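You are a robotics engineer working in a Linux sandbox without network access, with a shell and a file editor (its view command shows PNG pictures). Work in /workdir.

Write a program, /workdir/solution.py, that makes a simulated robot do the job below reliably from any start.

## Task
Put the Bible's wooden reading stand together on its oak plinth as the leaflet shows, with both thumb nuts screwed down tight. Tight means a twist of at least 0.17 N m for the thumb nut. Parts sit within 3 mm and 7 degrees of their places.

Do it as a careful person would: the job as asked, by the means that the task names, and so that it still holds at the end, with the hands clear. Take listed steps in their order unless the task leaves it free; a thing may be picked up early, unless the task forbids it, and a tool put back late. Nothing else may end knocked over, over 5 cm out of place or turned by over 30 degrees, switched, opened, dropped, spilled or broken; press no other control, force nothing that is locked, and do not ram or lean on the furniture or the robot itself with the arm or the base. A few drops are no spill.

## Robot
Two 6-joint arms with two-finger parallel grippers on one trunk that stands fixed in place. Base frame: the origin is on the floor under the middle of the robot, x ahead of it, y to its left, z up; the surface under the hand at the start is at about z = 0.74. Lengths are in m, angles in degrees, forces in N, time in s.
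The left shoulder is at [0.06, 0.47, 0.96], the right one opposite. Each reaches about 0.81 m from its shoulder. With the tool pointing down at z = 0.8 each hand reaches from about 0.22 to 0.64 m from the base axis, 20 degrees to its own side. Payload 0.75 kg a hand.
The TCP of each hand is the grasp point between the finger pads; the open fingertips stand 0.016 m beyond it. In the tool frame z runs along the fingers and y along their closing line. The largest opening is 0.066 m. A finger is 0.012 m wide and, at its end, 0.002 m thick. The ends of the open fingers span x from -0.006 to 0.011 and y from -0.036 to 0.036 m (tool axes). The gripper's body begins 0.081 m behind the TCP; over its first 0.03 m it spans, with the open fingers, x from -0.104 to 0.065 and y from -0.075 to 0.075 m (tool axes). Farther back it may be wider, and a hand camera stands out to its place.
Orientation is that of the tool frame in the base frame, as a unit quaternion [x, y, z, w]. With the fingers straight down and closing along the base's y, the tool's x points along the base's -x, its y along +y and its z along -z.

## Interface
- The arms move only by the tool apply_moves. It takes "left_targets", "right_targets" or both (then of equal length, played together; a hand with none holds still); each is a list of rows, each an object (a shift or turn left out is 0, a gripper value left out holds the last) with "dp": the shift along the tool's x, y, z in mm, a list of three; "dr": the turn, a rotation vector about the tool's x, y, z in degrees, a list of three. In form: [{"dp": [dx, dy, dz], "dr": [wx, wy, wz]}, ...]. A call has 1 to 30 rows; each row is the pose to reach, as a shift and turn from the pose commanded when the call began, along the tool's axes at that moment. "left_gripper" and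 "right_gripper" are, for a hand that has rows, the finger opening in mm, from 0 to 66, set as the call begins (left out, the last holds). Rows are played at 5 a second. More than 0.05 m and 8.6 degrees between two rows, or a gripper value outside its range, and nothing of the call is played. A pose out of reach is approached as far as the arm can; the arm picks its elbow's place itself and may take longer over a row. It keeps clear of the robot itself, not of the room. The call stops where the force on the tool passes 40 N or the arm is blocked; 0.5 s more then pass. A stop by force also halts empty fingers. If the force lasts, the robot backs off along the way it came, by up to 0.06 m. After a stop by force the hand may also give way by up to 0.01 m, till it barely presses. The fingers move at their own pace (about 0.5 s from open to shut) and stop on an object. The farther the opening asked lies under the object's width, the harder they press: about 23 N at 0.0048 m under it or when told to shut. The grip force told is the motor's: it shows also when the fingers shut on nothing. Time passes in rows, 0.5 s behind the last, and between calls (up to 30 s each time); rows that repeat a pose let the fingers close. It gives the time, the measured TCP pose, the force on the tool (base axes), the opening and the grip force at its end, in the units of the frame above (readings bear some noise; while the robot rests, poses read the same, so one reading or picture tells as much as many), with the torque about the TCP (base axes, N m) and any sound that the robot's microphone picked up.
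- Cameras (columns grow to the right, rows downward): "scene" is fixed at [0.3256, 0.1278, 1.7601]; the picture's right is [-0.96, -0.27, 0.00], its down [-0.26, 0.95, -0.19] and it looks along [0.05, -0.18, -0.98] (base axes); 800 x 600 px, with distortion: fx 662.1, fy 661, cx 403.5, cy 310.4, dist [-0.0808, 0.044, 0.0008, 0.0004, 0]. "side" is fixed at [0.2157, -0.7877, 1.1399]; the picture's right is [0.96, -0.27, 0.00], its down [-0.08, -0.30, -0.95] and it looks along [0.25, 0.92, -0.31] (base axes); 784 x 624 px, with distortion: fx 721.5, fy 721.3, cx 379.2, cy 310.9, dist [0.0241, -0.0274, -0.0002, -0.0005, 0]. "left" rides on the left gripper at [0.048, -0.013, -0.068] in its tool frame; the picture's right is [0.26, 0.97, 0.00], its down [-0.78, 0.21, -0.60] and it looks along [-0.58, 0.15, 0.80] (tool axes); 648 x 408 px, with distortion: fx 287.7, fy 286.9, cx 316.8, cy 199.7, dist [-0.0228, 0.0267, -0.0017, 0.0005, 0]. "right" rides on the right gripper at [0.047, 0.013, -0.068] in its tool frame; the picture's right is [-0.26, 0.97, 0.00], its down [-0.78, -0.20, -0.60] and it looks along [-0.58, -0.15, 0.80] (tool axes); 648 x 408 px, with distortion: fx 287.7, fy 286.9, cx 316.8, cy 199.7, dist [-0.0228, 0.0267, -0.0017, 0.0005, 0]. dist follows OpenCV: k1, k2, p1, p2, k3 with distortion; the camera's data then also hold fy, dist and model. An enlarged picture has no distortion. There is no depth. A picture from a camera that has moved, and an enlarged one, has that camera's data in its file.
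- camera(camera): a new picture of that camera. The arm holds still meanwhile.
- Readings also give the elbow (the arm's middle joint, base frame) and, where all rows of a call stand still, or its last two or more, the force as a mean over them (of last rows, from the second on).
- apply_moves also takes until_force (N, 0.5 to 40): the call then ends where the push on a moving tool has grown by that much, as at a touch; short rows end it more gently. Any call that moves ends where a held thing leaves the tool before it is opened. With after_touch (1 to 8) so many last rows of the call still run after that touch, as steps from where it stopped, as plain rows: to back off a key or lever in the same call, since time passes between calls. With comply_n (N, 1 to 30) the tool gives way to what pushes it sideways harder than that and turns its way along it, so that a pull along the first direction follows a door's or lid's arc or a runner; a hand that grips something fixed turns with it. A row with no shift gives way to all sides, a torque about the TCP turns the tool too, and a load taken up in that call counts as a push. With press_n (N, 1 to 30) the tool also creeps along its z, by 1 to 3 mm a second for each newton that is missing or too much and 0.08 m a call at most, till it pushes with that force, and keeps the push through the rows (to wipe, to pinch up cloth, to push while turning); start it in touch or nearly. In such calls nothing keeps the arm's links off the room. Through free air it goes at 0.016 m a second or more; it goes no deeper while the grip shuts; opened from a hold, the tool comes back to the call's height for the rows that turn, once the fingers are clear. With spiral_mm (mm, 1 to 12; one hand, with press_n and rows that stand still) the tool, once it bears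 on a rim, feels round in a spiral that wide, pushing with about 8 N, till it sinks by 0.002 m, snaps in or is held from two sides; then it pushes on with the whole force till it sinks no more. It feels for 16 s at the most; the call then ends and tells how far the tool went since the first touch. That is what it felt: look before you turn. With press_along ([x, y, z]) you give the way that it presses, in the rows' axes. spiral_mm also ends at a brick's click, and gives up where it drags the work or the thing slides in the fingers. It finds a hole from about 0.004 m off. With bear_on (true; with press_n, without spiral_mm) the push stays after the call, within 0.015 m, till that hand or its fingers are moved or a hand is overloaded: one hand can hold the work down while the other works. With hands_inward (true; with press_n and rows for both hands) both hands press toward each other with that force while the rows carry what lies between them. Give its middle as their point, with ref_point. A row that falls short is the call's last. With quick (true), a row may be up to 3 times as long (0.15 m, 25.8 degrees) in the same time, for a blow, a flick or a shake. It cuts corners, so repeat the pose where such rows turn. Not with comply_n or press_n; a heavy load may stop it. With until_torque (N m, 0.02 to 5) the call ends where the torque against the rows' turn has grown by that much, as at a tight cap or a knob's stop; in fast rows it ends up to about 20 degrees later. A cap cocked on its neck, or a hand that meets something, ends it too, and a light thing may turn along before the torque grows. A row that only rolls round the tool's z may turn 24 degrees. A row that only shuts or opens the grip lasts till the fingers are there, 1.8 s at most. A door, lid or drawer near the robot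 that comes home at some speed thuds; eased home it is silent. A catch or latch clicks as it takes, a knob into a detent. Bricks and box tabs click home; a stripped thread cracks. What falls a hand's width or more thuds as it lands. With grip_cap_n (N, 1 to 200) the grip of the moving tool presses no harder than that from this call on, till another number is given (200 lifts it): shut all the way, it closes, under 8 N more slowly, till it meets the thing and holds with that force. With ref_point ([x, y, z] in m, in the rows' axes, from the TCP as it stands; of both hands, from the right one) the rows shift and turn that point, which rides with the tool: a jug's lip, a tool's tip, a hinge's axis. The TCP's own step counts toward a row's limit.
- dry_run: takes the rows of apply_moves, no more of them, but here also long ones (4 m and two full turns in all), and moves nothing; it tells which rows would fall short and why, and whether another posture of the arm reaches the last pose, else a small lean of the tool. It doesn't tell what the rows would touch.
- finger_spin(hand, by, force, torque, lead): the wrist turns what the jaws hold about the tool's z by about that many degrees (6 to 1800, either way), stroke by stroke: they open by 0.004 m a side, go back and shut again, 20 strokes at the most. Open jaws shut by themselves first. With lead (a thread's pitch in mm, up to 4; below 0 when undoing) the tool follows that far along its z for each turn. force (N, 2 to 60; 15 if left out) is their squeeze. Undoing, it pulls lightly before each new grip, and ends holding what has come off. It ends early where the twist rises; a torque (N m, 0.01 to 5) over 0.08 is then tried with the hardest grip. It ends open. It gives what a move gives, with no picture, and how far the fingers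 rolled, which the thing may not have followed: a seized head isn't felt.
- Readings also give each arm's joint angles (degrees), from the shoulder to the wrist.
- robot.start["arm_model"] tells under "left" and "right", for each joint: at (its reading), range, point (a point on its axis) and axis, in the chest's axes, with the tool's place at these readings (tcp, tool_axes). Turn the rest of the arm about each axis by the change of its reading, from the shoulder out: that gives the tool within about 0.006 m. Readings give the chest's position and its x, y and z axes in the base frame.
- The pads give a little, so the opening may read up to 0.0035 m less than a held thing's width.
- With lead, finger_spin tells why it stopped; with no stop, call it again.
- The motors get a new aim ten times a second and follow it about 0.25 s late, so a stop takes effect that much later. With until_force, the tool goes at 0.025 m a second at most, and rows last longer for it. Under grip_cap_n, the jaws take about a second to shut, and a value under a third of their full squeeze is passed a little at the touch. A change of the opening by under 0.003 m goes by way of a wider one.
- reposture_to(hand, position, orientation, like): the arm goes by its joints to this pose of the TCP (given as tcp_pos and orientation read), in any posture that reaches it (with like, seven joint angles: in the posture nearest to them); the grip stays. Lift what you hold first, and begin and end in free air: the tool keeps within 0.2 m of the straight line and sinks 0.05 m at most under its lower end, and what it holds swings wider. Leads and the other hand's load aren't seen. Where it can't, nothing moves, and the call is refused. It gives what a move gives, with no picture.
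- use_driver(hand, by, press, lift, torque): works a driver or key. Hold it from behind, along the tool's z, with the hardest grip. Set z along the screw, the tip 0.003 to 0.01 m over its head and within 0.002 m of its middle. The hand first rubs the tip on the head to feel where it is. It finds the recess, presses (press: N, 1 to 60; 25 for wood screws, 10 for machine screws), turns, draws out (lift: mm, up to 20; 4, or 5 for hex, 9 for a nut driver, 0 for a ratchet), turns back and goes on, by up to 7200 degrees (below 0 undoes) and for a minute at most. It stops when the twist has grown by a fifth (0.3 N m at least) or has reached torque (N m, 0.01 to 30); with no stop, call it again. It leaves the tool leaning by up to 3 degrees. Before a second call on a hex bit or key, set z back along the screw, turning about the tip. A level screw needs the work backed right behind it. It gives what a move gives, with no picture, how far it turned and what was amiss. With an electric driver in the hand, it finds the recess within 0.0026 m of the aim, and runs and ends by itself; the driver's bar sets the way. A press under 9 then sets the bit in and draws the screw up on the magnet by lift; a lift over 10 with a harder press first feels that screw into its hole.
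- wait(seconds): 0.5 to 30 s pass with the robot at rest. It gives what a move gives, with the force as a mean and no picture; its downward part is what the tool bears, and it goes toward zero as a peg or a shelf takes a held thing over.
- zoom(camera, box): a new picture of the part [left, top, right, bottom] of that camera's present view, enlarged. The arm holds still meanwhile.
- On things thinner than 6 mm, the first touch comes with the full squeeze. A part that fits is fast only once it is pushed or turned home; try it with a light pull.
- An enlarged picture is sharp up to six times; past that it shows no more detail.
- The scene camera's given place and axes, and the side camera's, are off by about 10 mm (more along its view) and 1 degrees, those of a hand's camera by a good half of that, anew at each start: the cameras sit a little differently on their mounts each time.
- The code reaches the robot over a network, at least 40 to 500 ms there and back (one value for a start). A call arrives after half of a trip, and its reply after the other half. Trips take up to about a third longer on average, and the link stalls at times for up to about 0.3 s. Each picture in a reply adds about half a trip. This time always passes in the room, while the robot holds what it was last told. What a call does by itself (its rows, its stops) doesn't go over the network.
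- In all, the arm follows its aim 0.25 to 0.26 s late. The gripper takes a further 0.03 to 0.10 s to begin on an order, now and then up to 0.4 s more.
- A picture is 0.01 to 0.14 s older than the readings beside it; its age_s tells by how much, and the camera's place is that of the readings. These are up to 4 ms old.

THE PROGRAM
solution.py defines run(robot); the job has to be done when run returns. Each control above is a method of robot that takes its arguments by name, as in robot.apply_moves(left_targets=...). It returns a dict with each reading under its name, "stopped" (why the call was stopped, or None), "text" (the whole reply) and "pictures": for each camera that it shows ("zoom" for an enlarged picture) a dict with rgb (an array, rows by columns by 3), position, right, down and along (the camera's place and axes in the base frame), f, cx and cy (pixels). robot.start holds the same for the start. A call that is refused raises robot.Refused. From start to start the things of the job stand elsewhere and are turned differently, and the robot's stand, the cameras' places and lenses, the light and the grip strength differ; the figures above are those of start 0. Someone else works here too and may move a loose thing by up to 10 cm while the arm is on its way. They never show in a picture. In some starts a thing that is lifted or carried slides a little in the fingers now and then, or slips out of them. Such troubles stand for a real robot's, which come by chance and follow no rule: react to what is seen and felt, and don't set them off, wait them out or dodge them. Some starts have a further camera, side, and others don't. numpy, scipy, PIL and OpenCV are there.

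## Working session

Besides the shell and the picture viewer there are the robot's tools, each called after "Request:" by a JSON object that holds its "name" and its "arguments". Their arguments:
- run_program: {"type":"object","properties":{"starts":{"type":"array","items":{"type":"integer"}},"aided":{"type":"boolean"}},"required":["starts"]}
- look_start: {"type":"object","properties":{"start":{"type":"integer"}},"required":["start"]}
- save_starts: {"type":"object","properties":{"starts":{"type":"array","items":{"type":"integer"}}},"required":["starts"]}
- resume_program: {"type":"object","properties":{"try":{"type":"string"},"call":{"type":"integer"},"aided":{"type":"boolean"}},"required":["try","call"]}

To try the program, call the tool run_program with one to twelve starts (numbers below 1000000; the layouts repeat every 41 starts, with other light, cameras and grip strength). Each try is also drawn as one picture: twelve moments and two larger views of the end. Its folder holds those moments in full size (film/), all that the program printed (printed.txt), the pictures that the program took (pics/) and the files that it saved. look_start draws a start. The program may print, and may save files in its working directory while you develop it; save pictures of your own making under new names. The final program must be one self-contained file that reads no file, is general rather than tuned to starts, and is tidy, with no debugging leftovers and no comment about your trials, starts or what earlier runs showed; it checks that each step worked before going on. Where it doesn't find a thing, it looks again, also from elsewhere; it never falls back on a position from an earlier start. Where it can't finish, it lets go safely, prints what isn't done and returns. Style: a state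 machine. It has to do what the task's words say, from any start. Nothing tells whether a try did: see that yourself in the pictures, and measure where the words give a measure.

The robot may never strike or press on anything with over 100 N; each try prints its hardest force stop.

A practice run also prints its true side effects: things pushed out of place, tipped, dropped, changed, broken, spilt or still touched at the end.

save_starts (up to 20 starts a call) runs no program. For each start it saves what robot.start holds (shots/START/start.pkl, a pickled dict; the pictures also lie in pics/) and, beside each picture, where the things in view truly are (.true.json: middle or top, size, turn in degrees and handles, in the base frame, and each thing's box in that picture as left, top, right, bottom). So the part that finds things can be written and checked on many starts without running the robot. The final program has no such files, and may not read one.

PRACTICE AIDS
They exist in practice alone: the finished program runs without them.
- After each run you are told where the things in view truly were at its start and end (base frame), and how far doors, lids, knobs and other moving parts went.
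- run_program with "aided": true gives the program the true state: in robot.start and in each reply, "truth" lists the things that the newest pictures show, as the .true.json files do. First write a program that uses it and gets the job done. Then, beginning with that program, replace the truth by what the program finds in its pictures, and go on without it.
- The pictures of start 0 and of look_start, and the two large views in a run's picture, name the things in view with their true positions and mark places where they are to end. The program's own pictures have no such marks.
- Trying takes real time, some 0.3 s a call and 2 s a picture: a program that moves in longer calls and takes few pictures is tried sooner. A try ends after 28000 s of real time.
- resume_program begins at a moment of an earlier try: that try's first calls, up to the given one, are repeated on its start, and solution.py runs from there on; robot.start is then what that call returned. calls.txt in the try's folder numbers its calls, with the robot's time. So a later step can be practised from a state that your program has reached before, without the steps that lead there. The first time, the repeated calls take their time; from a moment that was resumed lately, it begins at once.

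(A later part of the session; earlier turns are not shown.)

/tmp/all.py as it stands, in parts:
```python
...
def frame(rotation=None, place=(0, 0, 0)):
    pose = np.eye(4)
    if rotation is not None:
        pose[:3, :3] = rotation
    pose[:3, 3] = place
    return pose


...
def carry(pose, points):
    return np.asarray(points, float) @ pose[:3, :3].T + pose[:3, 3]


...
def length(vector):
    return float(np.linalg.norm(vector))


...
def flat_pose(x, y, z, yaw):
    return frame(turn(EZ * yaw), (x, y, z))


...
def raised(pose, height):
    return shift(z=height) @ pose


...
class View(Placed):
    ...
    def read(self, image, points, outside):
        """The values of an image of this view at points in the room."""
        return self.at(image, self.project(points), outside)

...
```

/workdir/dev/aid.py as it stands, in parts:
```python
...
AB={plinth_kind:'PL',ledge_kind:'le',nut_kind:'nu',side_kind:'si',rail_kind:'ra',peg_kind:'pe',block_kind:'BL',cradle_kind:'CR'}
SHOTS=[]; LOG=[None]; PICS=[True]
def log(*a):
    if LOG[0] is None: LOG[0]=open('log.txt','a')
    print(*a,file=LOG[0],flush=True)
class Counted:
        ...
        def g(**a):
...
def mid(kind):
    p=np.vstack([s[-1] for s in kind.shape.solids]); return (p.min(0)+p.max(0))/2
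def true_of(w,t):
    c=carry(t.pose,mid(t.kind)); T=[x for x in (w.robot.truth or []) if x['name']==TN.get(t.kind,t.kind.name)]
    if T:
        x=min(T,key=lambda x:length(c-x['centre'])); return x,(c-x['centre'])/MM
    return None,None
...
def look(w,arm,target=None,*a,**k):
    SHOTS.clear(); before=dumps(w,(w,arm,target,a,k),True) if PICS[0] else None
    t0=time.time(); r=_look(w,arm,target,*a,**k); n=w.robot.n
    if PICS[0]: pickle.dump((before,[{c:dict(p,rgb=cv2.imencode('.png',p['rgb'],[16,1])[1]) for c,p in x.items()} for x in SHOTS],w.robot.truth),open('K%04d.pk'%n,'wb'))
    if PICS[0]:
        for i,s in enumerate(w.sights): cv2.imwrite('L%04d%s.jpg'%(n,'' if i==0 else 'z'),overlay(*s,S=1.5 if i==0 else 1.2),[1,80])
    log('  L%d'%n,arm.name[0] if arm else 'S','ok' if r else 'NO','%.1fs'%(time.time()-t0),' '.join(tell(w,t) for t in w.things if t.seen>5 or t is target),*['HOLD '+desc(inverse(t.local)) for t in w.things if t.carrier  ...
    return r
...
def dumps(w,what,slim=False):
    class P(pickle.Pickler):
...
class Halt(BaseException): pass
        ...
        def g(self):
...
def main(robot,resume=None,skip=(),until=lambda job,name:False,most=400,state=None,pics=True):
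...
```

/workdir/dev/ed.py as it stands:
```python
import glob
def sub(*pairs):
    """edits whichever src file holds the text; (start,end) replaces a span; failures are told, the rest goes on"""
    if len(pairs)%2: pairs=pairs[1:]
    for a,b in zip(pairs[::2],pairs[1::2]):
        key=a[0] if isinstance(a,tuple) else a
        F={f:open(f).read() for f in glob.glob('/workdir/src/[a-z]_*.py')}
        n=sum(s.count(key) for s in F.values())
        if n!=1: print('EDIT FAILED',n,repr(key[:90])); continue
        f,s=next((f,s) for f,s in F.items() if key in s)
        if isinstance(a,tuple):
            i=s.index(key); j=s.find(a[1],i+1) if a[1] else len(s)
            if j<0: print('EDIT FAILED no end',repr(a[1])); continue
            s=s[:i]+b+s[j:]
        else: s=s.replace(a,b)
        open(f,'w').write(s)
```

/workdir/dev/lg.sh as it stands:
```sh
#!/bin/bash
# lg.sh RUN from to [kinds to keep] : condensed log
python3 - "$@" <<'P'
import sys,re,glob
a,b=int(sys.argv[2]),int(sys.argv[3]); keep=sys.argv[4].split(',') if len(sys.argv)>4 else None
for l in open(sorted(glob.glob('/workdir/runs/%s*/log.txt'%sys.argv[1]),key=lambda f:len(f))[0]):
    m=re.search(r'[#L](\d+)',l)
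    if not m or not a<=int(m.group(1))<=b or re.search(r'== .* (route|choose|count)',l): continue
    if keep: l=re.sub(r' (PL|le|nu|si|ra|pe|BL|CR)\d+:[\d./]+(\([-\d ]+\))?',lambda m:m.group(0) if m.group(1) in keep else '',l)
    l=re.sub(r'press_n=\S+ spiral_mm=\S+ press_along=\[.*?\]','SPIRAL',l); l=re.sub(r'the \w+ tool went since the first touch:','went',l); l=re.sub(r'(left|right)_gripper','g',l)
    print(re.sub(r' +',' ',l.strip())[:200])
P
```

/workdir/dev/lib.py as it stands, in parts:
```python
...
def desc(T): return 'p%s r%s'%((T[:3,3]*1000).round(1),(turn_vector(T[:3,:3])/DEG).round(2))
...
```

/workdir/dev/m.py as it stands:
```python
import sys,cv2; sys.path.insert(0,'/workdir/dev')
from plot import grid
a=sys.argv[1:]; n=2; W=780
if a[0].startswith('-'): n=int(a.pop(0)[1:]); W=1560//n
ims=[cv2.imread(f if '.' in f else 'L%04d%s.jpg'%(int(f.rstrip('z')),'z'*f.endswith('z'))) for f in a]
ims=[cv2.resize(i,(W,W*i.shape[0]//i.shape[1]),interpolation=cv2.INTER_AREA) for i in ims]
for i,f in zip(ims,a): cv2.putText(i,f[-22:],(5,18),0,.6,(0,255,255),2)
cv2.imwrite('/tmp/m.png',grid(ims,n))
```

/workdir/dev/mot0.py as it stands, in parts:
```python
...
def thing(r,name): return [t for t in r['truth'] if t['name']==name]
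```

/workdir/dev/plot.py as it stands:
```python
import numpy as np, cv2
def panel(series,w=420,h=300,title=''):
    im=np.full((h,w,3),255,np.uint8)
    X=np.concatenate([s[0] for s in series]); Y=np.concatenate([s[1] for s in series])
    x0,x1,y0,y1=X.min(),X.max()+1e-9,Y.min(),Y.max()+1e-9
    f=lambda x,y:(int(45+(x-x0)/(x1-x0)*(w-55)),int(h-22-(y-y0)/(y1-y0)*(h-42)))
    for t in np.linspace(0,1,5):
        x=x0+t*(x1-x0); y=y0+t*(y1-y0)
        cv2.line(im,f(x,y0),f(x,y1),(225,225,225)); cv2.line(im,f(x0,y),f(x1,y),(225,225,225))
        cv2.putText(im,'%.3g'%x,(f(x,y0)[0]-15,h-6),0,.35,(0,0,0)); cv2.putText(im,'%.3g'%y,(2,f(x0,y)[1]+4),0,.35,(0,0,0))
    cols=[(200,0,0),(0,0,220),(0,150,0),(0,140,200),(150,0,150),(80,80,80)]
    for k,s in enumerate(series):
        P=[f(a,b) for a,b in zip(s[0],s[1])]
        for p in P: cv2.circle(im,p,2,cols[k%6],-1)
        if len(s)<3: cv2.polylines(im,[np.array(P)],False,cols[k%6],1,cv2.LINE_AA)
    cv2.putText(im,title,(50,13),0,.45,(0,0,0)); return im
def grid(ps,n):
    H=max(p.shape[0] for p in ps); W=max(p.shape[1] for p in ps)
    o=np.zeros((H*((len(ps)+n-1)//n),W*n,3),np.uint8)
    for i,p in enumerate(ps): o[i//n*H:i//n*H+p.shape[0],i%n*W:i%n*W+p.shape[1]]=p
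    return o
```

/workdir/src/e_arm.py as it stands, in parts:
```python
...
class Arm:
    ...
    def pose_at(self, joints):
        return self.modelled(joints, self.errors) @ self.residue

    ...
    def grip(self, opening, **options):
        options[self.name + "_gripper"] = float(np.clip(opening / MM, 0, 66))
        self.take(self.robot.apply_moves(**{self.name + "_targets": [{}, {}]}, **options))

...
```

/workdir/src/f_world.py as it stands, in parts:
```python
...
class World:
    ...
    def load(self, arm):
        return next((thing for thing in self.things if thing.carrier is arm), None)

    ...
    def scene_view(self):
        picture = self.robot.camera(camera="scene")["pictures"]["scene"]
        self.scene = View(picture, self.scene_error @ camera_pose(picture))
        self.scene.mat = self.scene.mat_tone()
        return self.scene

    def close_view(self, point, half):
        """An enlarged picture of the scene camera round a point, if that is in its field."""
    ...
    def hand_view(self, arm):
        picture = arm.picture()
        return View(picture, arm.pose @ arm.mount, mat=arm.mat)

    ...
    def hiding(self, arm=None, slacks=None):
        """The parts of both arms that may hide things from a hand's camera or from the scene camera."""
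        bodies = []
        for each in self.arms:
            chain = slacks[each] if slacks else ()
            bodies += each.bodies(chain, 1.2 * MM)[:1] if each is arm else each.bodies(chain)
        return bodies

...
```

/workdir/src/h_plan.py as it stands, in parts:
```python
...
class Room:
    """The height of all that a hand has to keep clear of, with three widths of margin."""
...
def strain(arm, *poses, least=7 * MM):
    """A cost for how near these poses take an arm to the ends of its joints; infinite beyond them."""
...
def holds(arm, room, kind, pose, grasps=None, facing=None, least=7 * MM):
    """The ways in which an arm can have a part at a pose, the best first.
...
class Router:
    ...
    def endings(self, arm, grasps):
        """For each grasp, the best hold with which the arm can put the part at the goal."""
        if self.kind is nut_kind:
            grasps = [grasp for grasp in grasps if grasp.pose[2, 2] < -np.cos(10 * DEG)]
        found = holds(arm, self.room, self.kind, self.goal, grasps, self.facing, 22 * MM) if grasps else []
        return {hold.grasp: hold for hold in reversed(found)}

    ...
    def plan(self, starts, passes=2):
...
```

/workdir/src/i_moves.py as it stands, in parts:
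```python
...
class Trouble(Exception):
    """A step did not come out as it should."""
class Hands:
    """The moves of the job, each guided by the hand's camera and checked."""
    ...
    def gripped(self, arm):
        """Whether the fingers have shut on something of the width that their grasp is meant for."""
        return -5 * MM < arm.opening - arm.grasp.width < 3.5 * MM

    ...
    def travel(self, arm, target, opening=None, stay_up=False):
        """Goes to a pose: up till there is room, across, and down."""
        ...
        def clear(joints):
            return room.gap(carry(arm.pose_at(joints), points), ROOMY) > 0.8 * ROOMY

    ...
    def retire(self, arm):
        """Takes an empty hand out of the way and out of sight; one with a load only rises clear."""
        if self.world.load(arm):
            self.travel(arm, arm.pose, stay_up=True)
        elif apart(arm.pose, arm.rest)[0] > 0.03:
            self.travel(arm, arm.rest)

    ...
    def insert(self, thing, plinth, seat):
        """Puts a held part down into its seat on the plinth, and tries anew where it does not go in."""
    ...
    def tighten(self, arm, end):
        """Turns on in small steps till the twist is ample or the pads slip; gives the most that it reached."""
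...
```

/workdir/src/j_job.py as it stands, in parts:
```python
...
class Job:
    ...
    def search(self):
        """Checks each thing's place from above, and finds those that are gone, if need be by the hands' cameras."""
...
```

```bash
cd /workdir/dev; ./lg.sh 038_start46 392 428 nu,le,PL | cut -c1-150 | grep -v 'o36.. tz[-0-9.]*$' ; echo; ./lg.sh 038_start46 555 612 nu,le,PL | cut -c1-150 | grep -v 'n1 r.* o0.0\|o36.. tz[-0-9.]*$' | head -48; python3 - <<'E'
import pickle,glob
for n in (406,426,466,473,559,575,596,603):
  for f in glob.glob('/workdir/runs/038_start46/K%04d.pk'%n):
    b,s,t=pickle.load(open(f,'rb')); print(n,[(x['centre'],x['yaw']) for x in t if x['name'] in('oak plinth',)])
E
```

```text
#392 582s n4 r [ 450.6 -315.9 802.5] F[-3 -2 10] o23.3 tz-0.04
#393 583s n3 r [ 451. -316. 801.4] F[-3 -1 16] o23.3 tz0.07
SINK #393 nu True [-0.6 -1.2 5.6] [-0.4 -1. 0.5]
#395 585s n2 r [ 450.9 -316. 801.5] F[-1 -1 7] o23.3 tz0.05
#396 586s n2 r [ 450.8 -316. 801.5] F[1 0 0] o36.4 tz0.00 g=36.0
== #396 586s/600s screw nu
L398 r ok 1.1s PL206:0.79/0.9(1 -5 0) le127:0.83/0.7(1 -4 0) nu68:0.81/0.8(2 -5 1)
#400 590s n2 r [ 451.6 -316.2 799.6] F[4 2 3] o23.5 tz0.03 g=0.0
#401 594s n15 r [ 450.8 -315.7 798.4] F[2 0 4] o23.5 tz-0.02 until_torque=0.16
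#402 596s n2 r [ 450.7 -315.4 798.3] F[-1 0 3] o36.4 tz0.12 g=36.0
#404 600s n2 r [ 450.1 -316.1 797.5] F[-1 0 2] o23.5 tz0.00 g=0.0
#405 604s n15 r [ 449.6 -316.1 797.1] F[4 1 1] o23.3 tz-0.07 until_torque=0.16
#406 605s n2 r [ 450.1 -316. 796.8] F[4 2 1] o36.4 tz0.03 g=36.0
L408 r ok 1.4s PL208:0.79/0.9(2 -6 0) le126:0.86/0.5(2 -4 -0) nu66:0.83/0.8(2 -5 0)
#409 611s n2 r [ 449.5 -316.4 796.4] F[1 1 3] o23.3 tz-0.02 g=0.0
#410 615s n15 r [ 449.7 -316.4 796. ] F[1 0 1] o23.3 tz-0.04 until_torque=0.16
#411 617s n2 r [ 449.5 -316. 796. ] F[-3 -2 1] o36.4 tz0.10 g=36.0
#413 622s n2 r [ 449.8 -316.4 795.7] F[-4 -2 2] o23.5 tz0.05 g=0.0
#414 629s n28 r [ 449.5 -316.5 795. ] F[-6 -2 0] o23.3 tz0.01 until_torque=0.16
#415 631s n2 r [ 449.5 -316.5 795. ] F[1 0 1] o36.4 tz-0.02 g=36.0
L417 r ok 1.0s PL208:0.80/0.9(2 -5 0) le123:0.85/0.5(2 -4 -0) nu66:0.84/0.8(3 -5 0)
#418 636s n2 r [ 449.1 -316.5 794.7] F[-2 -1 1] o23.5 tz0.02 g=0.0
#419 643s n28 r [ 449.2 -316.6 794.2] F[1 1 3] o23.3 tz-0.02 until_torque=0.16
#420 645s n2 r [ 449.2 -316.6 794.2] F[2 1 0] o36.4 tz0.00 g=36.0
#422 650s n2 r [ 449.3 -316.7 794. ] F[1 0 3] o23.3 tz-0.08 g=0.0
#423 657s n28 r [ 449.3 -317.1 793.2] F[-7 -2 1] o23.3 tz0.04 until_torque=0.16
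#424 659s n2 r [ 449.3 -317.1 793.2] F[ 2 1 -1] o36.4 tz0.00 g=36.0
L426 r ok 1.0s PL206:0.79/0.9(2 -5 0) le123:0.85/0.4(2 -5 -0) nu66:0.83/0.8(3 -4 1)
#427 665s n2 r [ 449.8 -316.8 792.9] F[-3 0 1] o23.3 tz0.08 g=0.0
#428 671s n28 r [ 444.6 -305.3 792.8] F[2 2 0] o1.2 tz-0.11 until_torque=0.16 stopped in row 24 (right hand): the torque grew by the amount asked

L555 r ok 1.2s PL200:0.79/0.9(2 -4 0) nu62:0.83/0.8(3 -4 -0) le77:0.76/0.4(3 -4 -1)
#559 880s n2 r [453.7 -96.7 794.6] F[ 8 8 -1] o23.5 tz0.05 g=0.0
#560 886s n28 r [453.3 -94.7 795.1] F[ 0 0 -1] o19.6 tz-0.29 until_torque=0.16 stopped in row 23 (right hand): the torque grew by the amount asked
#561 886s n1 r [453.2 -94.8 794.9] F[ 4 4 -1] o19.6 tz0.13
#562 887s n1 r [452.4 -93.9 794.9] F[-2 -2 0] o18.9 tz0.05
#563 888s n1 r [451.9 -93.3 794.8] F[ 4 5 -1] o17.9 tz0.05
#564 889s n1 r [451. -92.9 794.5] F[-3 -2 -1] o17.2 tz0.14
#565 890s n1 r [450.9 -92.8 794.5] F[-1 0 1] o16.8 tz0.09
#566 891s n1 r [450.9 -92.8 794.5] F[-1 1 0] o16.7 tz0.11
#567 892s n1 r [450.9 -92.7 794.4] F[0 0 0] o16.3 tz0.13
#568 893s n1 r [450.9 -92.7 794.4] F[0 0 0] o16.2 tz0.11
#569 894s n1 r [450.9 -92.7 794.4] F[0 0 0] o16.0 tz0.18
#570 894s n1 r [451.1 -92.8 794.3] F[0 0 0] o16.0 tz0.22
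#571 895s n1 r [451.4 -92.9 794.3] F[0 1 0] o15.8 tz0.25
#572 896s n1 r [450.6 -92.4 794.4] F[-2 -1 -1] o14.1 tz0.04
#573 897s n1 r [451.2 -91.8 794.7] F[4 5 0] o12.9 tz0.03
#574 898s n1 r [451.4 -91.1 794.6] F[6 8 0] o12.1 tz0.00
#575 899s n1 r [450. -92.3 794.9] F[-10 -8 0] o11.1 tz0.02
#576 900s n1 r [450. -92.3 794.9] F[-6 -5 0] o10.5 tz0.10
#586 910s n2 r [447.7 -88.8 795.1] F[3 4 1] o36.0 tz-0.03 g=36.0
#589 916s n2 r [452.8 -96.4 792.2] F[4 4 3] o0.0 tz-0.07 g=0.0
!! #589 TROUBLE the fingers do not find the thumb nut
== #589 916s/1013s recover nu
#590 917s n2 r [452.9 -96.4 791.9] F[2 2 4] o0.0 tz-0.07
#591 918s n2 r [452.9 -96.4 791.8] F[5 3 0] o41.5 tz-0.05 g=42.0
#592 920s n7 r [451.7 -98. 836.1] F[ 0 0 -7] o41.5 tz-0.06
#593 927s n28 r [ 380.6 -536.7 1021.9] F[10 -2 2] o41.5 tz0.03
#594 929s n6 r [ 319.7 -574.4 1031. ] F[10 -3 2] o41.5 tz0.00
== #594 929s/1022s search nu
L596 S ok 2.4s PL384:0.79/0.9(2 -5 0) nu48:0.98/0.9(2 -4 0) le243:0.51/0.8(2 -5 -0) nu58:0.87/0.8(3 -5 1)
L597 S ok 3.2s
L598 S ok 3.3s
L599 S ok 2.7s PL138:0.92/0.9(2 -5 0) nu13:0.99/0.8(2 -4 1) le50:0.52/0.6(2 -4 -0)
== #599 929s/1036s make_way nu
== #599 929s/1036s slide
#600 940s n20 r [434.6 -87.7 824.5] F[-11 -12 2] o35.5 tz0.02 g=35.7
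L602 r ok 2.8s PL243:0.85/1.0(2 -5 0) nu74:0.90/0.9(2 -4 -1) le222:0.64/0.7(2 -5 -1) nu57:0.84/0.8(3 -5 1)
#603 943s n4 r [439. -87.3 790.1] F[1 2 5] o35.5 tz0.01
L604 r ok 1.0s PL57:0.94/1.0(3 -6 0) nu76:0.92/0.8(2 -5 -1) le45:0.96/0.5(2 -6 -1)
#605 945s n3 r [439. -86.7 775.7] F[3 3 5] o35.5 tz0.00
#606 946s n2 r [438.5 -88.2 769.6] F[-3 -3 3] o35.5 tz0.00
#607 947s n2 r [438.7 -88.6 767.9] F[-6 -6 4] o35.5 tz-0.03
#608 948s n2 r [438.7 -88. 767.9] F[-5 -6 4] o28.4 tz0.00 g=0.0
#609 950s n4 r [425.9 -97.4 767.9] F[15 16 -7] o28.4 tz0.28
L611 r ok 3.6s PL219:0.86/1.0(3 -6 0) nu78:0.88/0.8(2 -5 -0) le195:0.64/0.7(3 -5 -1) nu57:0.87/0.8(3 -5 1)
#612 953s n4 r [ 413.5 -111.3 768. ] F[12 16 -9] o28.6 tz0.32
426 [([0.394, -0.214, 0.762], 88.0)]
466 [([0.411, -0.207, 0.762], 98.0)]
473 [([0.411, -0.207, 0.762], 98.0)]
596 [([0.426, -0.193, 0.762], 87.0)]
```

```bash
cd /workdir/runs; python3 - <<'E'
import glob,re
for d in sorted(glob.glob('03[78]_*')):
    L=open(d+'/log.txt').read().split('\n'); st=''; o=[]
    for l in L:
        if l.startswith('=='): st=' '.join(l.split()[3:5])
        m=re.search(r'L(\d+) ([lr]).*HOLD p\[(.*?)\]',l)
        if m and st=='pick nu': p=m.group(3).split(); o.append('%s%s:%.1f,%.0f'%(m.group(2),m.group(1),float(p[0]),float(p[2])))
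        if 'left the tool' in l and 'nu' in st: o.append('LOST')
    print(d,*o)
E
cd ../dev; ./lg.sh 038_start46 84 95 nu | cut -c1-170; ./lg.sh 038_start46 110 120 nu | cut -c1-170; cd ../runs/038_start46; python3 ../../dev/m.py -2 92 118 426 555;  python3 -c "
import cv2; i=cv2.imread('/tmp/m.png'); cv2.imwrite('/tmp/m.png',cv2.resize(i,None,fx=.75,fy=.75,interpolation=cv2.INTER_AREA))"
```

```text
037_start14 r136:2.3,20 r209:-3.5,22 r233:0.5,20
037_start21 r71:0.1,20 r160:-0.5,21 r234:0.2,21
037_start41 r135:1.3,22 r239:0.3,20
037_start42 r132:0.9,21 l233:0.3,21 r256:0.2,21
037_start43 r71:-0.3,21 r92:0.6,21 LOST r239:-0.3,21 r358:-6.4,19
037_start47 r69:0.5,20 r156:0.4,20 r241:0.5,20
037_start48 r92:0.6,21 r149:-0.2,20
037_start49 r70:1.8,20 r92:-0.6,20 r183:0.7,19 r296:-0.8,21
038_start14 r139:2.4,20 r242:-4.1,20 r267:2.1,20 r335:1.3,20
038_start21 r89:0.4,21 r177:-1.1,21 r247:-0.2,21
038_start43 r74:1.0,21 r98:0.5,21 r195:-1.1,20 r295:-0.1,21
038_start46 r93:1.8,21 LOST r118:11.6,36 LOST r143:0.1,22 r276:0.4,22 r380:1.2,21 r501:1.1,21 LOST
038_start48 r71:1.1,21 r95:0.4,20 LOST r121:-0.2,21 r234:0.2,21 r304:0.3,20
038_start50 r97:1.1,20 r195:-0.9,19 r290:1.2,19
038_start51 r86:1.0,22 r194:0.9,20 r272:-0.3,21
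038_start53 r70:0.6,21 r160:1.3,20 r249:-4.3,23 r272:-0.1,20
L84 r ok 1.3s nu71:0.86/1.0(2 -7 0) nu58:0.83/1.0(1 -5 0)
L85 r ok 2.2s nu71:0.85/1.0(2 -7 0) nu58:0.85/1.0(1 -5 0)
== #85 143s/173s pick nu
#86 148s n5 r [ 281.4 -165.1 785.2] F[2 2 4] o41.7 tz-0.02
L87 r ok 1.2s nu74:0.86/1.0(2 -7 0) nu61:0.79/1.0(1 -5 0)
#88 150s n3 r [ 279.1 -167.1 767.5] F[-5 -7 5] o41.7 tz0.09
#89 150s n2 r [ 279.7 -166.3 764.3] F[-5 -7 4] o41.7 tz0.05
#90 152s n2 r [ 280.3 -165.4 761.1] F[-6 -8 4] o41.7 tz0.03
#91 153s n2 r [ 282.2 -164.6 760.9] F[-3 -5 3] o23.6 tz0.07 g=0.0
#92 155s n5 r [ 282.9 -164.3 780.5] F[ 0 0 -10] o23.6 tz-0.04
L93 r ok 1.5s nu75:0.86/1.0(2 -7 0) nu37:0.79/1.0(0 -6 1) HOLD p[ 1.8 0.1 20.7] r[ 0.04 -178.87 -0.39]
== #93 155s/180s lay_down nu
#94 159s n28 r [ 343.4 -243.7 787.3] F[-4 -3 1] o0.0 tz0.12 stopped in row 13 (right hand): the held thing left the tool
!! #94 TROUBLE the thumb nut has left the right hand
== #94 159s/183s recover nu
#95 160s n2 r [ 343.5 -243.5 787.3] F[-4 -4 2] o0.0 tz0.09
L110 r ok 1.8s nu19:0.79/1.0(1 -6 0) nu58:0.82/1.0(1 -6 0)
== #110 186s/227s pick nu
#111 191s n4 r [ 327.6 -220.4 782. ] F[3 2 4] o41.7 tz-0.05
L112 r ok 1.2s nu20:0.83/1.0(1 -6 0) nu62:0.82/1.0(1 -6 0)
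#113 192s n3 r [ 327. -220.4 769.4] F[3 2 5] o41.7 tz-0.05
#114 193s n2 r [ 325.7 -221.2 764.3] F[-3 -2 5] o41.7 tz-0.07
#115 194s n2 r [ 327.3 -219.6 761.3] F[0 1 3] o41.7 tz-0.11
#116 196s n2 r [ 327.3 -219.6 761.2] F[-2 0 3] o23.6 tz-0.06 g=0.0
#117 197s n5 r [ 326.1 -220.2 780.4] F[-1 0 -9] o10.5 tz-0.09
L118 r ok 2.7s nu22:0.81/1.0(1 -6 0) nu32:0.71/0.8(-1 -2 1) HOLD p[11.6 -2.5 35.8] r[ 0.89 -166.02 1.06]
== #118 197s/234s lay_down nu
#119 199s n3 r [ 326.5 -220. 782.8] F[-4 -4 3] o0.0 tz-0.06 stopped in row 1 (right hand): the held thing left the tool
!! #119 TROUBLE the thumb nut has left the right hand
== #119 199s/238s recover nu
#120 200s n2 r [ 326.5 -219.9 782.7] F[-2 -3 4] o0.0 tz-0.08[ WARN:0@0.028] global loadsave.cpp:275 findDecoder imread_('L0092.jpg'): can't open/read file: check file path/integrity
Traceback (most recent call last):
  File "/workdir/runs/038_start46/../../dev/m.py", line 6, in <module>
    ims=[cv2.resize(i,(W,W*i.shape[0]//i.shape[1]),interpolation=cv2.INTER_AREA) for i in ims]
                           ^^^^^^^
AttributeError: 'NoneType' object has no attribute 'shape'
```

```bash
cd /workdir/dev; grep -n '== ' ../runs/038_start50/log.txt | grep -A1 'screw' | head -3; n=$(grep -m1 'check nu' ../runs/038_start50/log.txt | sed 's/== #\([0-9]*\).*/\1/'); ./lg.sh 038_start50 $((n-36)) $n nu | cut -c1-140 | awk '{if($3=="n1") printf "%s ",$NF; else print}'; ./lg.sh 038_start14 286 304 nu,le | cut -c1-170
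```

```text
213:== #208 298s/342s screw nu
280:== #274 426s/482s check nu
--
#238 376s n2 r [ 355.5 -169.2 798.8] F[5 4 0] o23.6 tz-0.01 g=0.0
#239 385s n28 r [ 355.2 -169.8 798.3] F[2 1 0] o23.6 tz0.12 until_torque=0.16
#240 386s n2 r [ 354.9 -170. 798.4] F[-3 -3 -2] o36.5 tz0.03 g=36.0
#241 390s n15 r [ 355. -169.4 798.8] F[-2 -3 -2] o36.5 tz-0.11
L242 r ok 1.0s nu70:0.11/0.4(47 -1 0) nu69:0.84/0.8(32 6 -1)
#243 392s n2 r [ 355. -169.4 798.7] F[ 0 -1 0] o23.4 tz-0.08 g=0.0
#244 398s n28 r [ 356.1 -170.9 798.2] F[-5 -4 0] o23.9 tz-0.13 until_torque=0.16 stopped in row 24 (right hand): the torque grew by the amou
tz0.18 tz0.32 tz0.30 tz0.27 tz0.33 tz0.26 tz0.30 tz0.27 tz0.27 tz0.25 tz0.28 tz0.22 tz0.21 tz0.18 tz0.02 tz0.14 tz0.23 tz0.26 tz0.23 tz0.11 tz0.30 tz0.19 tz0.41 tz0.21 tz0.23 #270 422s n2 r [ 355.8 -170.7 798.2] F[2 1 0] o36.5 tz0.12 g=36.0
#271 423s n2 r [ 355.6 -170.5 798.2] F[-2 -3 0] o36.5 tz0.05
#272 425s n2 r [ 355.6 -170.3 798.3] F[-1 -1 0] o42.5 tz0.07 g=42.0
#273 426s n5 r [ 353.1 -170.2 826. ] F[ 1 -1 -8] o42.5 tz-0.10
L274 r ok 0.9s nu63:0.92/0.8(32 6 0)
== #274 426s/482s check nu
== #274 426s/482s approach nu r[-1 0 13 t25 c2.3]
#286 465s n2 r [ 545.5 -214.5 807.9] F[-16 -7 2] o23.7 tz0.04
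#287 466s n2 r [ 543.4 -215.4 806. ] F[16 7 -6] o23.7 tz-0.01
#288 468s n4 r [ 545.9 -214. 805.3] F[-5 -3 6] o23.7 tz-0.02
#289 469s n3 r [ 547.4 -213.6 804.8] F[-6 -3 7] o23.5 tz0.06
SINK #289 nu False [-1.3 -0.7 3.8] [2.9 1.4 2.5]
#290 470s n3 r [ 547.6 -213.3 811.2] F[ 2 1 -8] o23.5 tz-0.01
#291 471s n2 r [ 544.7 -214.6 815.1] F[20 10 -6] o23.5 tz-0.02
L292 r ok 1.2s le37:0.88/0.6(-31 8 -1) nu36:0.53/0.8(-31 8 -2) HOLD p[ 3.1 -0.2 18.9] r[ 0.09 -174.51 -1.51]
#293 473s n2 r [ 544.8 -213.4 812.9] F[20 10 -6] o23.5 tz0.06
#294 474s n2 r [ 544.9 -213.2 810.9] F[15 8 -4] o23.5 tz0.07
#295 476s n2 r [ 544.4 -214.9 810.8] F[-8 -4 1] o23.5 tz0.02
#296 477s n2 r [ 546.1 -214.8 812.7] F[-15 -7 1] o23.5 tz-0.06
#297 478s n2 r [ 545.4 -213.2 810.3] F[-2 -1 3] o23.5 tz0.02
#298 480s n2 r [ 544.8 -213.4 809.9] F[4 2 4] o23.5 tz0.05
#299 481s n4 r [ 545.6 -213. 805.2] F[-6 -3 6] o23.5 tz0.05
#300 482s n3 r [ 546. -212.4 804.6] F[-10 -4 10] o23.5 tz0.14
SINK #300 nu False [0.1 0.6 7.6] [1.1 1.7 2.3]
#301 484s n3 r [ 544. -213. 811.5] F[ 7 3 -8] o23.5 tz-0.02
#302 485s n2 r [ 543.9 -213.7 814. ] F[19 10 -6] o23.5 tz0.09
L303 r ok 1.0s le30:0.86/0.7(-31 8 -2) nu36:0.61/0.8(-30 8 -1) HOLD p[ 4.2 -0.1 17.8] r[ 0.18 -168.81 -1.66]
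!! #303 TROUBLE the thumb nut has slid in the fingers
== #303 485s/504s recover nu
#304 487s n3 r [ 543.7 -213.3 831.1] F[ 2 2 -7] o23.5 tz-0.03
```

```bash
cd /workdir/dev; ./lg.sh 038_start14 632 680 pe | cut -c1-150 | grep -v ' n[2] r.*F\[.\{1,9\}\] o[0-9.]* tz[-0-9.]*$'; ./lg.sh 038_start14 700 777 pe | cut -c1-150 | grep  'SINK\|==\|HOLD\|!!\|spiral'
```

```text
L632 r ok 1.3s pe86:0.95/0.9(-23 9 -0) pe108:0.94/0.9(-24 10 0)
== #632 1051s/1163s pick pe
#633 1054s n5 r [483.6 93.4 820.8] F[-11 -17 4] o28.8 tz0.13
L634 r ok 1.2s pe72:0.92/0.9(-23 9 -0) pe105:0.91/0.9(-24 10 1)
#635 1056s n3 r [492.9 101.3 814.7] F[-12 -19 5] o28.8 tz0.10
#638 1059s n2 r [498.5 104.8 811.3] F[-5 -9 5] o11.8 tz-0.04 g=0.0
#639 1061s n6 r [498.1 103.4 827.8] F[11 15 -9] o11.8 tz0.10
L640 r ok 1.6s pe69:0.99/0.9(-22 9 -0) pe101:0.92/0.9(-23 10 0) HOLD p[-7.4 0.6 61.6] r[ -1.28 130.6 -2.62]
== #640 1061s/1175s insert pe
#641 1064s n3 r [497.9 102.5 840.3] F[ 1 3 -9] o11.8 tz0.09
#642 1070s n25 r [ 535.8 -352.9 856.8] F[13 7 -7] o11.8 tz0.11
L644 r ok 2.2s pe92:0.72/0.9(-32 6 -1) HOLD p[-6.1 0.7 61.3] r[ -1.34 131.45 -2.76]
#645 1073s n3 r [ 536.5 -355.5 837.2] F[2 1 4] o11.8 tz-0.13
L646 r ok 1.6s pe91:0.74/0.8(-31 6 -1) HOLD p[-7.2 0.8 61.7] r[ -1.4 130.89 -2.81]
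#651 1081s n4 r [ 537. -354.2 825. ] F[-1 0 4] o11.8 tz-0.14
#652 1083s n4 r [ 537.3 -354.9 824.1] F[-12 -6 8] o11.8 tz0.11
#654 1099s n2 r [ 532.4 -359.3 804.4] F[-2 -1 0] o10.1 tz0.03 SPIRAL went [-0.0044, -0.0021, -0.008] | stopped in row 2 (right hand): it sank and bear
SINK #654 pe True [-0. -0.4 14.5] [-1.5 -3.7 -8.9]
#656 1101s n5 r [ 531.1 -360.2 823.8] F[12 6 -8] o10.1 tz0.23
#657 1103s n4 r [ 534.9 -355.4 830.5] F[-14 -9 2] o10.1 tz0.22
L658 r ok 2.5s pe80:0.80/0.8(-30 6 -0) HOLD p[-5.2 0.5 53.1] r[ -3.4 130.69 -7.03]
!! #658 TROUBLE the page peg has slid in the fingers
== #658 1103s/1249s recover pe
#659 1106s n3 r [ 534. -355.7 846.3] F[ 2 1 -8] o10.1 tz0.19
== #661 1107s/1254s search pe
L663 S ok 3.0s
L664 S ok 3.4s pe49:0.85/0.7(-23 9 -0)
L665 S ok 2.6s pe49:0.84/0.7(-23 9 -0)
== #665 1107s/1266s make_way pe
== #665 1107s/1266s insert pe
#666 1119s n28 r [ 489.9 -362.2 920.2] F[-4 0 0] o10.1 tz0.11
#667 1124s n21 r [ 554.5 -366.5 881.8] F[-16 2 3] o10.1 tz0.24
#668 1126s n3 r [ 557.6 -366.1 861.4] F[-16 1 3] o10.1 tz0.22
L669 r ok 2.4s pe87:0.74/0.9(-32 7 -0) HOLD p[-3.6 0.4 52.8] r[ -3.08 132.44 -6.45]
#670 1128s n3 r [ 552.9 -363.8 841.1] F[21 -2 -7] o10.1 tz0.14
L671 r ok 2.5s pe88:0.76/0.8(-32 8 0) HOLD p[-3.9 0.4 53. ] r[ -2.97 132.43 -6.2 ]
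#676 1136s n4 r [ 553.9 -363.9 832.7] F[-6 1 3] o9.9 tz0.01
#677 1138s n4 r [ 553.6 -363.8 829.6] F[-7 0 4] o9.9 tz0.06
#678 1140s n4 r [ 553.2 -364.1 826.2] F[-6 0 3] o9.9 tz0.14
#679 1141s n4 r [ 553.7 -364. 823.3] F[-8 0 4] o9.9 tz0.12
#680 1143s n3 r [ 554.3 -363.8 822.7] F[-3 -1 8] o9.9 tz0.23
SINK #680 pe True [-0.6 0.3 14.2] [ 0.9 0.3 -0.4]
L701 l ok 2.6s pe37:0.85/1.0(-25 10 -0) HOLD p[-8.4 -0.1 31.9] r[ -0.26 120.94 -0.53]
L716 r ok 1.1s pe15:0.90/0.9(-25 10 -2) HOLD p[ 9.3 0.3 55.9] r[ 0.13 -144.82 -0.51]
== #716 1212s/1364s insert pe
L719 r NO 4.0s pe16:0.90/0.8(-30 8 -1) pe23:0.85/0.4(-32 6 -0) HOLD p[ 9.3 0.2 55.2] r[ 0.29 -146.68 -1.05]
L721 r NO 3.0s pe15:0.93/0.8(-31 7 -0) pe37:0.82/0.5(-31 7 -0) HOLD p[ 9.1 0.1 54.4] r[ 0.4 -145.69 -1.33]
SINK #730 pe True [-0.3 0.4 14.1] [ 1.7 -6.9 -2.1]
L734 r ok 2.5s pe14:0.79/1.0(-30 5 -1) pe35:0.89/0.6(-31 7 -0) HOLD p[ 6.6 0.2 49.9] r[ 0.41 -154.27 -2.04]
!! #734 TROUBLE the page peg has slid in the fingers
== #734 1250s/1409s recover pe
== #737 1254s/1412s search pe
== #741 1254s/1421s make_way pe
== #741 1254s/1421s insert pe
L743 r ok 2.3s pe14:0.76/0.8(-30 8 -0) pe46:0.87/0.6(-31 7 -0) HOLD p[ 7. 0.2 50.2] r[ 0.22 -159.94 -1.15]
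L745 r ok 2.2s pe13:0.77/0.8(-30 9 -0) pe44:0.93/0.6(-31 7 -0) HOLD p[ 7.1 0.1 49.9] r[ 0.23 -160.36 -1.18]
SINK #753 pe False [ 0.1 0.2 14.3] [ 0.7 -8.7 9.3]
L756 r ok 2.4s pe16:0.76/0.8(-31 7 -1) HOLD p[ 6.4 0.3 49.3] r[ 0.15 -167.65 -1.12]
SINK #767 pe True [-1.4 0.5 13. ] [ 0.4 -0.8 -0.3]
== #773 1308s/1475s check pe
== #773 1308s/1475s inspect pe
== #777 1316s/1482s report pe
```

```bash
cd /workdir/runs/038_start48; ls pics | awk -F_ '$1>=395 && $1<=420' | tr '\n' ' '; ls pics | wc -l; sed -n '396,412p' calls.txt | cut -c1-140; cat /workdir/dev/lib.py | head -50
```

```text
395_right.json 395_right.png 408_right.json 408_right.png 668
396 766.9 s camera
397 767.5 s zoom
398 768.9 s zoom
399 771.2 s zoom
400 772.8 s zoom
401 773.8 s zoom
402 774.8 s zoom
403 778.9 s zoom
404 781.6 s zoom
405 783.8 s zoom
406 785.2 s zoom
407 786.6 s zoom
408 787.9 s zoom
409 789.2 s zoom
410 790.6 s zoom
411 791.8 s zoom
412 793.2 s zoom
import glob,pickle,sys,os
sys.path.insert(0,'/workdir/dev')
exec(''.join(open(f).read() for f in sorted(glob.glob('/workdir/src/[a-z]_*.py'))))
from plot import panel,grid
np.set_printoptions(precision=3,suppress=True,linewidth=200)
def overlay(view,bodies,S=2,peaks=True,crop=False,gamma=.8):
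    im=cv2.resize((255*(view.rgb[:,:,::-1]/255)**gamma).astype(np.uint8),None,fx=S,fy=S,interpolation=cv2.INTER_CUBIC)
    e=Edges(view,bodies,[],4)
    ag=(e.strengths*np.exp(-.5*(e.offsets/1.5)**2)).max(1) if len(e.points) else []
    for p,a in zip(e.pixels,ag):
        q=((p+.5)*S-.5)*16
        cv2.circle(im,(int(q[0]),int(q[1])),18,(255,60,0) if a>.4 else (0,0,255),-1,cv2.LINE_AA,4)
    if crop and len(e.points):
        lo=np.maximum((e.pixels.min(0)-15)*S,0).astype(int); hi=((e.pixels.max(0)+15)*S).astype(int); im=im[lo[1]:hi[1],lo[0]:hi[0]]
    return im
def load(f): return pickle.load(open(f,'rb'))[0]
def desc(T): return 'p%s r%s'%((T[:3,3]*1000).round(1),(turn_vector(T[:3,:3])/DEG).round(2))
def loadpng(f):
    import json
    p=json.load(open(f[:-4]+'.json')); p['rgb']=cv2.imread(f)[:,:,::-1]; return p
def ortho(view,T,xr,yr,S=6,step=10,gamma=.8):
    xs=np.arange(xr[0]*S,xr[1]*S)/S; ys=np.arange(yr[1]*S,yr[0]*S,-1)/S
    X,Y=np.meshgrid(xs,ys); pts=carry(T,np.stack([X,Y,0*X],-1)*MM)
    o=np.ascontiguousarray((255*(view.sample(view.project(pts))[:,:,::-1]/255)**gamma).astype(np.uint8)); g=o.copy()
    for x in range(-300,301,step):
        cv2.line(g,((x-xr[0])*S,0),((x-xr[0])*S,9999),(255,0,0),1); cv2.line(g,(0,(yr[1]-x)*S),(9999,(yr[1]-x)*S),(255,0,0),1)
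    o=cv2.addWeighted(o,.65,g,.35,0)
    for x in range(-300,301,step):
        cv2.putText(o,str(x),((x-xr[0])*S+2,12),0,.4,(0,0,160)); cv2.putText(o,str(x),(2,(yr[1]-x)*S-2),0,.4,(0,0,160))
    return o
def rays(view,step=2):
    u,v=np.meshgrid(np.arange(0,view.size[0],step),np.arange(0,view.size[1],step))
    K=np.array([[view.focal[0],0,view.centre[0]],[0,view.focal[1],view.centre[1]],[0,0,1]])
    n=cv2.undistortPoints(np.stack([u,v],-1).reshape(-1,1,2).astype(float),K,view.distortion).reshape(-1,2)
    return carry(view.pose,np.c_[n,np.ones(len(n))]),u.shape
def tint(view,bodies,S=1):
    t,sh=rays(view); r,m,n=cast(view.pose[:3,3],t,bodies); m=m.reshape(sh)
    im=overlay(view,bodies,S=S,gamma=.6); m=cv2.resize(m.astype(np.uint8),im.shape[1::-1],interpolation=cv2.INTER_NEAREST)
    im[m==BLACK]=im[m==BLACK]*.7+(0,0,70); return im
def toolR(yaw=0,tilt=0,az=0):
    return turn(tilt*DEG*np.array([np.sin(az*DEG),-np.cos(az*DEG),0]))@about_z(yaw*DEG)@DOWN
def truth(r,name): return [t for t in r['truth'] if t['name']==name]
def tpose(t,foot=True): return flat_pose(*t['centre'][:2],t['foot_top_z'][0] if foot else t['centre'][2],t['yaw']*DEG)
```

```bash
cd /workdir/dev; cat > /tmp/e.py <<'E'
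from ed import sub
sub('''        self.see(arm, thing, thing.kind.seen_from_above)

    def close_on''','''        self.see(arm, thing, thing.kind.seen_from_above, again=thing.held)

    def close_on''',
'''        self.room = Room(world, without=[thing])
        self.facing''','''        self.room, self.held = Room(world, without=[thing]), thing.held
        self.facing''',
'''    def endings(self, arm, grasps):
        """For each grasp, the best hold with which the arm can put the part at the goal."""
''','''    def endings(self, arm, grasps, drop=0.0):
        """For each grasp, the best hold with which the arm can put the part at the goal, or this little over it."""
''',
'''        found = holds(arm, self.room, self.kind, self.goal, grasps, self.facing, 22 * MM) if grasps else []
''','''        found = holds(arm, self.room, self.kind, raised(self.goal, drop), grasps, self.facing, 22 * MM) if grasps else []
''',
'''            ends = self.endings(arm, list(dict.fromkeys(hold.grasp for hold in starts if hold.arm is arm)))
''','''            grasps = list(dict.fromkeys(hold.grasp for hold in starts if hold.arm is arm))
            ends = self.endings(arm, grasps, 3 * MM * self.held)
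''',
'''                twist = max(twist, self.tighten(arm, end))
''','''                twist = max(twist, self.tighten(arm, end))
            if not self.gripped(arm):
                raise Trouble("the thumb nut has slipped from the fingers")
''',
'''        while peak < AMPLE and len(readings) < 26 and abs(arm.joints[5]) < abs(end) + 8 * DEG:
''','''        while peak < AMPLE and len(readings) < 26 and abs(arm.joints[5]) < abs(end) + 8 * DEG and self.gripped(arm):
''',
'''            if twist > TIGHT:
                break''','''            if twist > TIGHT + 0.04:
                break''',
'''# Twists in N m: what the job asks with a margin, the reading to stop at, and the wrist's own share in it.
TIGHT, AMPLE, WRIST_FRICTION = 0.21, 0.37, 0.06''','''# Twists in N m: what the job asks, the reading to stop at, and the wrist's own share in it.
TIGHT, AMPLE, WRIST_FRICTION = 0.17, 0.37, 0.06''')
E
./py /tmp/e.py
sed -i 's/        found = holds(arm, self.room, self.kind, raised(self.goal, drop), grasps, self.facing, 22 \* MM) if grasps else \[\]/        goal = raised(self.goal, drop)\n        found = holds(arm, self.room, self.kind, goal, grasps, self.facing, 22 * MM) if grasps else []/' ../src/h_plan.py
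cat > drop.py <<'E'
"""dev: lets go of carried parts at random, and records how they lie"""
from aid import *
import aid,random
def inject(robot,kinds=('si','ra','pe'),again=.25,record=True,seed=0):
    rnd=random.Random(int(abs(robot.start['left_tcp_pos'][0])*1e4)+seed); S=dict(job=None,left=None,done={},part=None)
    _pick,_ho,_follow,_search=Hands.pick,Hands.hand_over,Arm.follow,Job.search
    def pick(self,thing,hold):
        j=S['job']; S['left']=None; _pick(self,thing,hold); key=j.step; n=S['done'].get(key,0)
        if AB[thing.kind] in kinds and j.goal is not None and (n==0 or (n==1 and rnd.random()<again)):
            late=j.plan.taker is not None and rnd.random()<.3
            S.update(left=None if late else rnd.random()**1.5*28,late=late,part=thing,key=key)
    def ho(self,thing,pose,taker):
        _ho(self,thing,pose,taker)
        if S.get('late'): S.update(left=rnd.random()*28,late=False)
    def follow(arm,path,pace=1.0,**o):
        p=S['part']
        if S['left'] is not None and p.carrier is arm:
            path=list(path); P=[arm.pose_at(j) for j in [arm.joints,*path]]; g=np.cumsum([max(d/.032,a/(6.5*DEG))/pace for d,a in map(apart,P,P[1:])])
            if g[-1]>S['left'] or S['job'].state_name=='insert' and len(path)<12 and P[-1][2,3]<P[0][2,3]-.005:
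                k=max(1,int(np.searchsorted(g,min(S['left'],g[-1]/2 if g[-1]<S['left'] else 99)))); _follow(arm,path[:k],pace,**o)
                arm.grip(.05); arm.grip(0); S['left']=None; S['done'][S['key']]=S['done'].get(S['key'],0)+1; S['fell']=p
                log('  DROP #%d'%arm.robot.n,AB[p.kind],desc(p.pose)); print('DROP',AB[p.kind],end=' ')
                return 'dropped'
            S['left']-=g[-1]
        return _follow(arm,path,pace,**o)
    def search(job):
        p=S.pop('fell',None); w=job.world
        if p and record:
            shots=[]; SHOTS.clear(); w.scene_view(); T=[x for x in w.robot.truth if x['name']==p.kind.name]
            off=np.zeros(3); x,d=true_of(w,job.plinth); off=d*MM if x else off
            T=[x for x in T if all(length(carry(t.pose,mid(t.kind))-off-x['centre'])>.012 for t in w.all(p.kind))]
            if T:
                c=T[0]['centre']+off; log('  LIES',T[0]); print('lies',T[0]['centre'],T[0].get('tilt'),end=' '); views=[(w.scene,None),(w.close_view(c,.16),None),(w.close_view(c,.07),None)]
                views=[(v,w.hiding()) for v,_ in views if v]; pics=[next(iter(s.values())) for s in SHOTS]
                opts=[(strain(a,t)+abs(yaw+a.side*50)/100+length(a.shoulder-c),a,t) for a in w.arms for yaw in(-90,-45,0,45,90,180) for t in[flat_pose(*c[:2],1.0,yaw*DEG)@frame(DOWN,(-.14,0,0))]]
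                cost,a,t=min(opts,key=lambda o:o[0])
                if cost<99:
                    job.hands.travel(a,t); w.look(a); SHOTS.clear(); v=w.hand_view(a); views.append((v,w.hiding(a))); pics.append(SHOTS[-1][a.name]); job.hands.retire(a)
                data=dict(kind=p.kind.name,true=T[0],off=off,last=p.pose,views=[(dict(q,rgb=cv2.imencode('.png',q['rgb'])[1]),v.pose,v.mat) for (v,h),q in zip(views,pics)],state=dumps(w,(job,[[(b.shape,b.pose,b.margin) for b in h] for v,h in views])))
                pickle.dump(data,open('D%04d.pk'%w.robot.n,'wb'))
            else: log('  LIES nowhere'); print('unseen',end=' ')
        return _search(job)
    search.__name__='search'
    Hands.pick,Hands.hand_over,Arm.follow,Job.search=pick,ho,follow,search
    def until(job,name): S['job']=job; job.state_name=name; return name=='search' and job.troubles>3
    return until
E
cat > ../solution.py <<'E'
import sys; sys.path.insert(0,'/workdir/dev')
from drop import *
def run(robot):
    main(robot,skip=(1,2),until=inject(robot),most=600)
E
./py -c "import drop"
```

```text
(no output)
```

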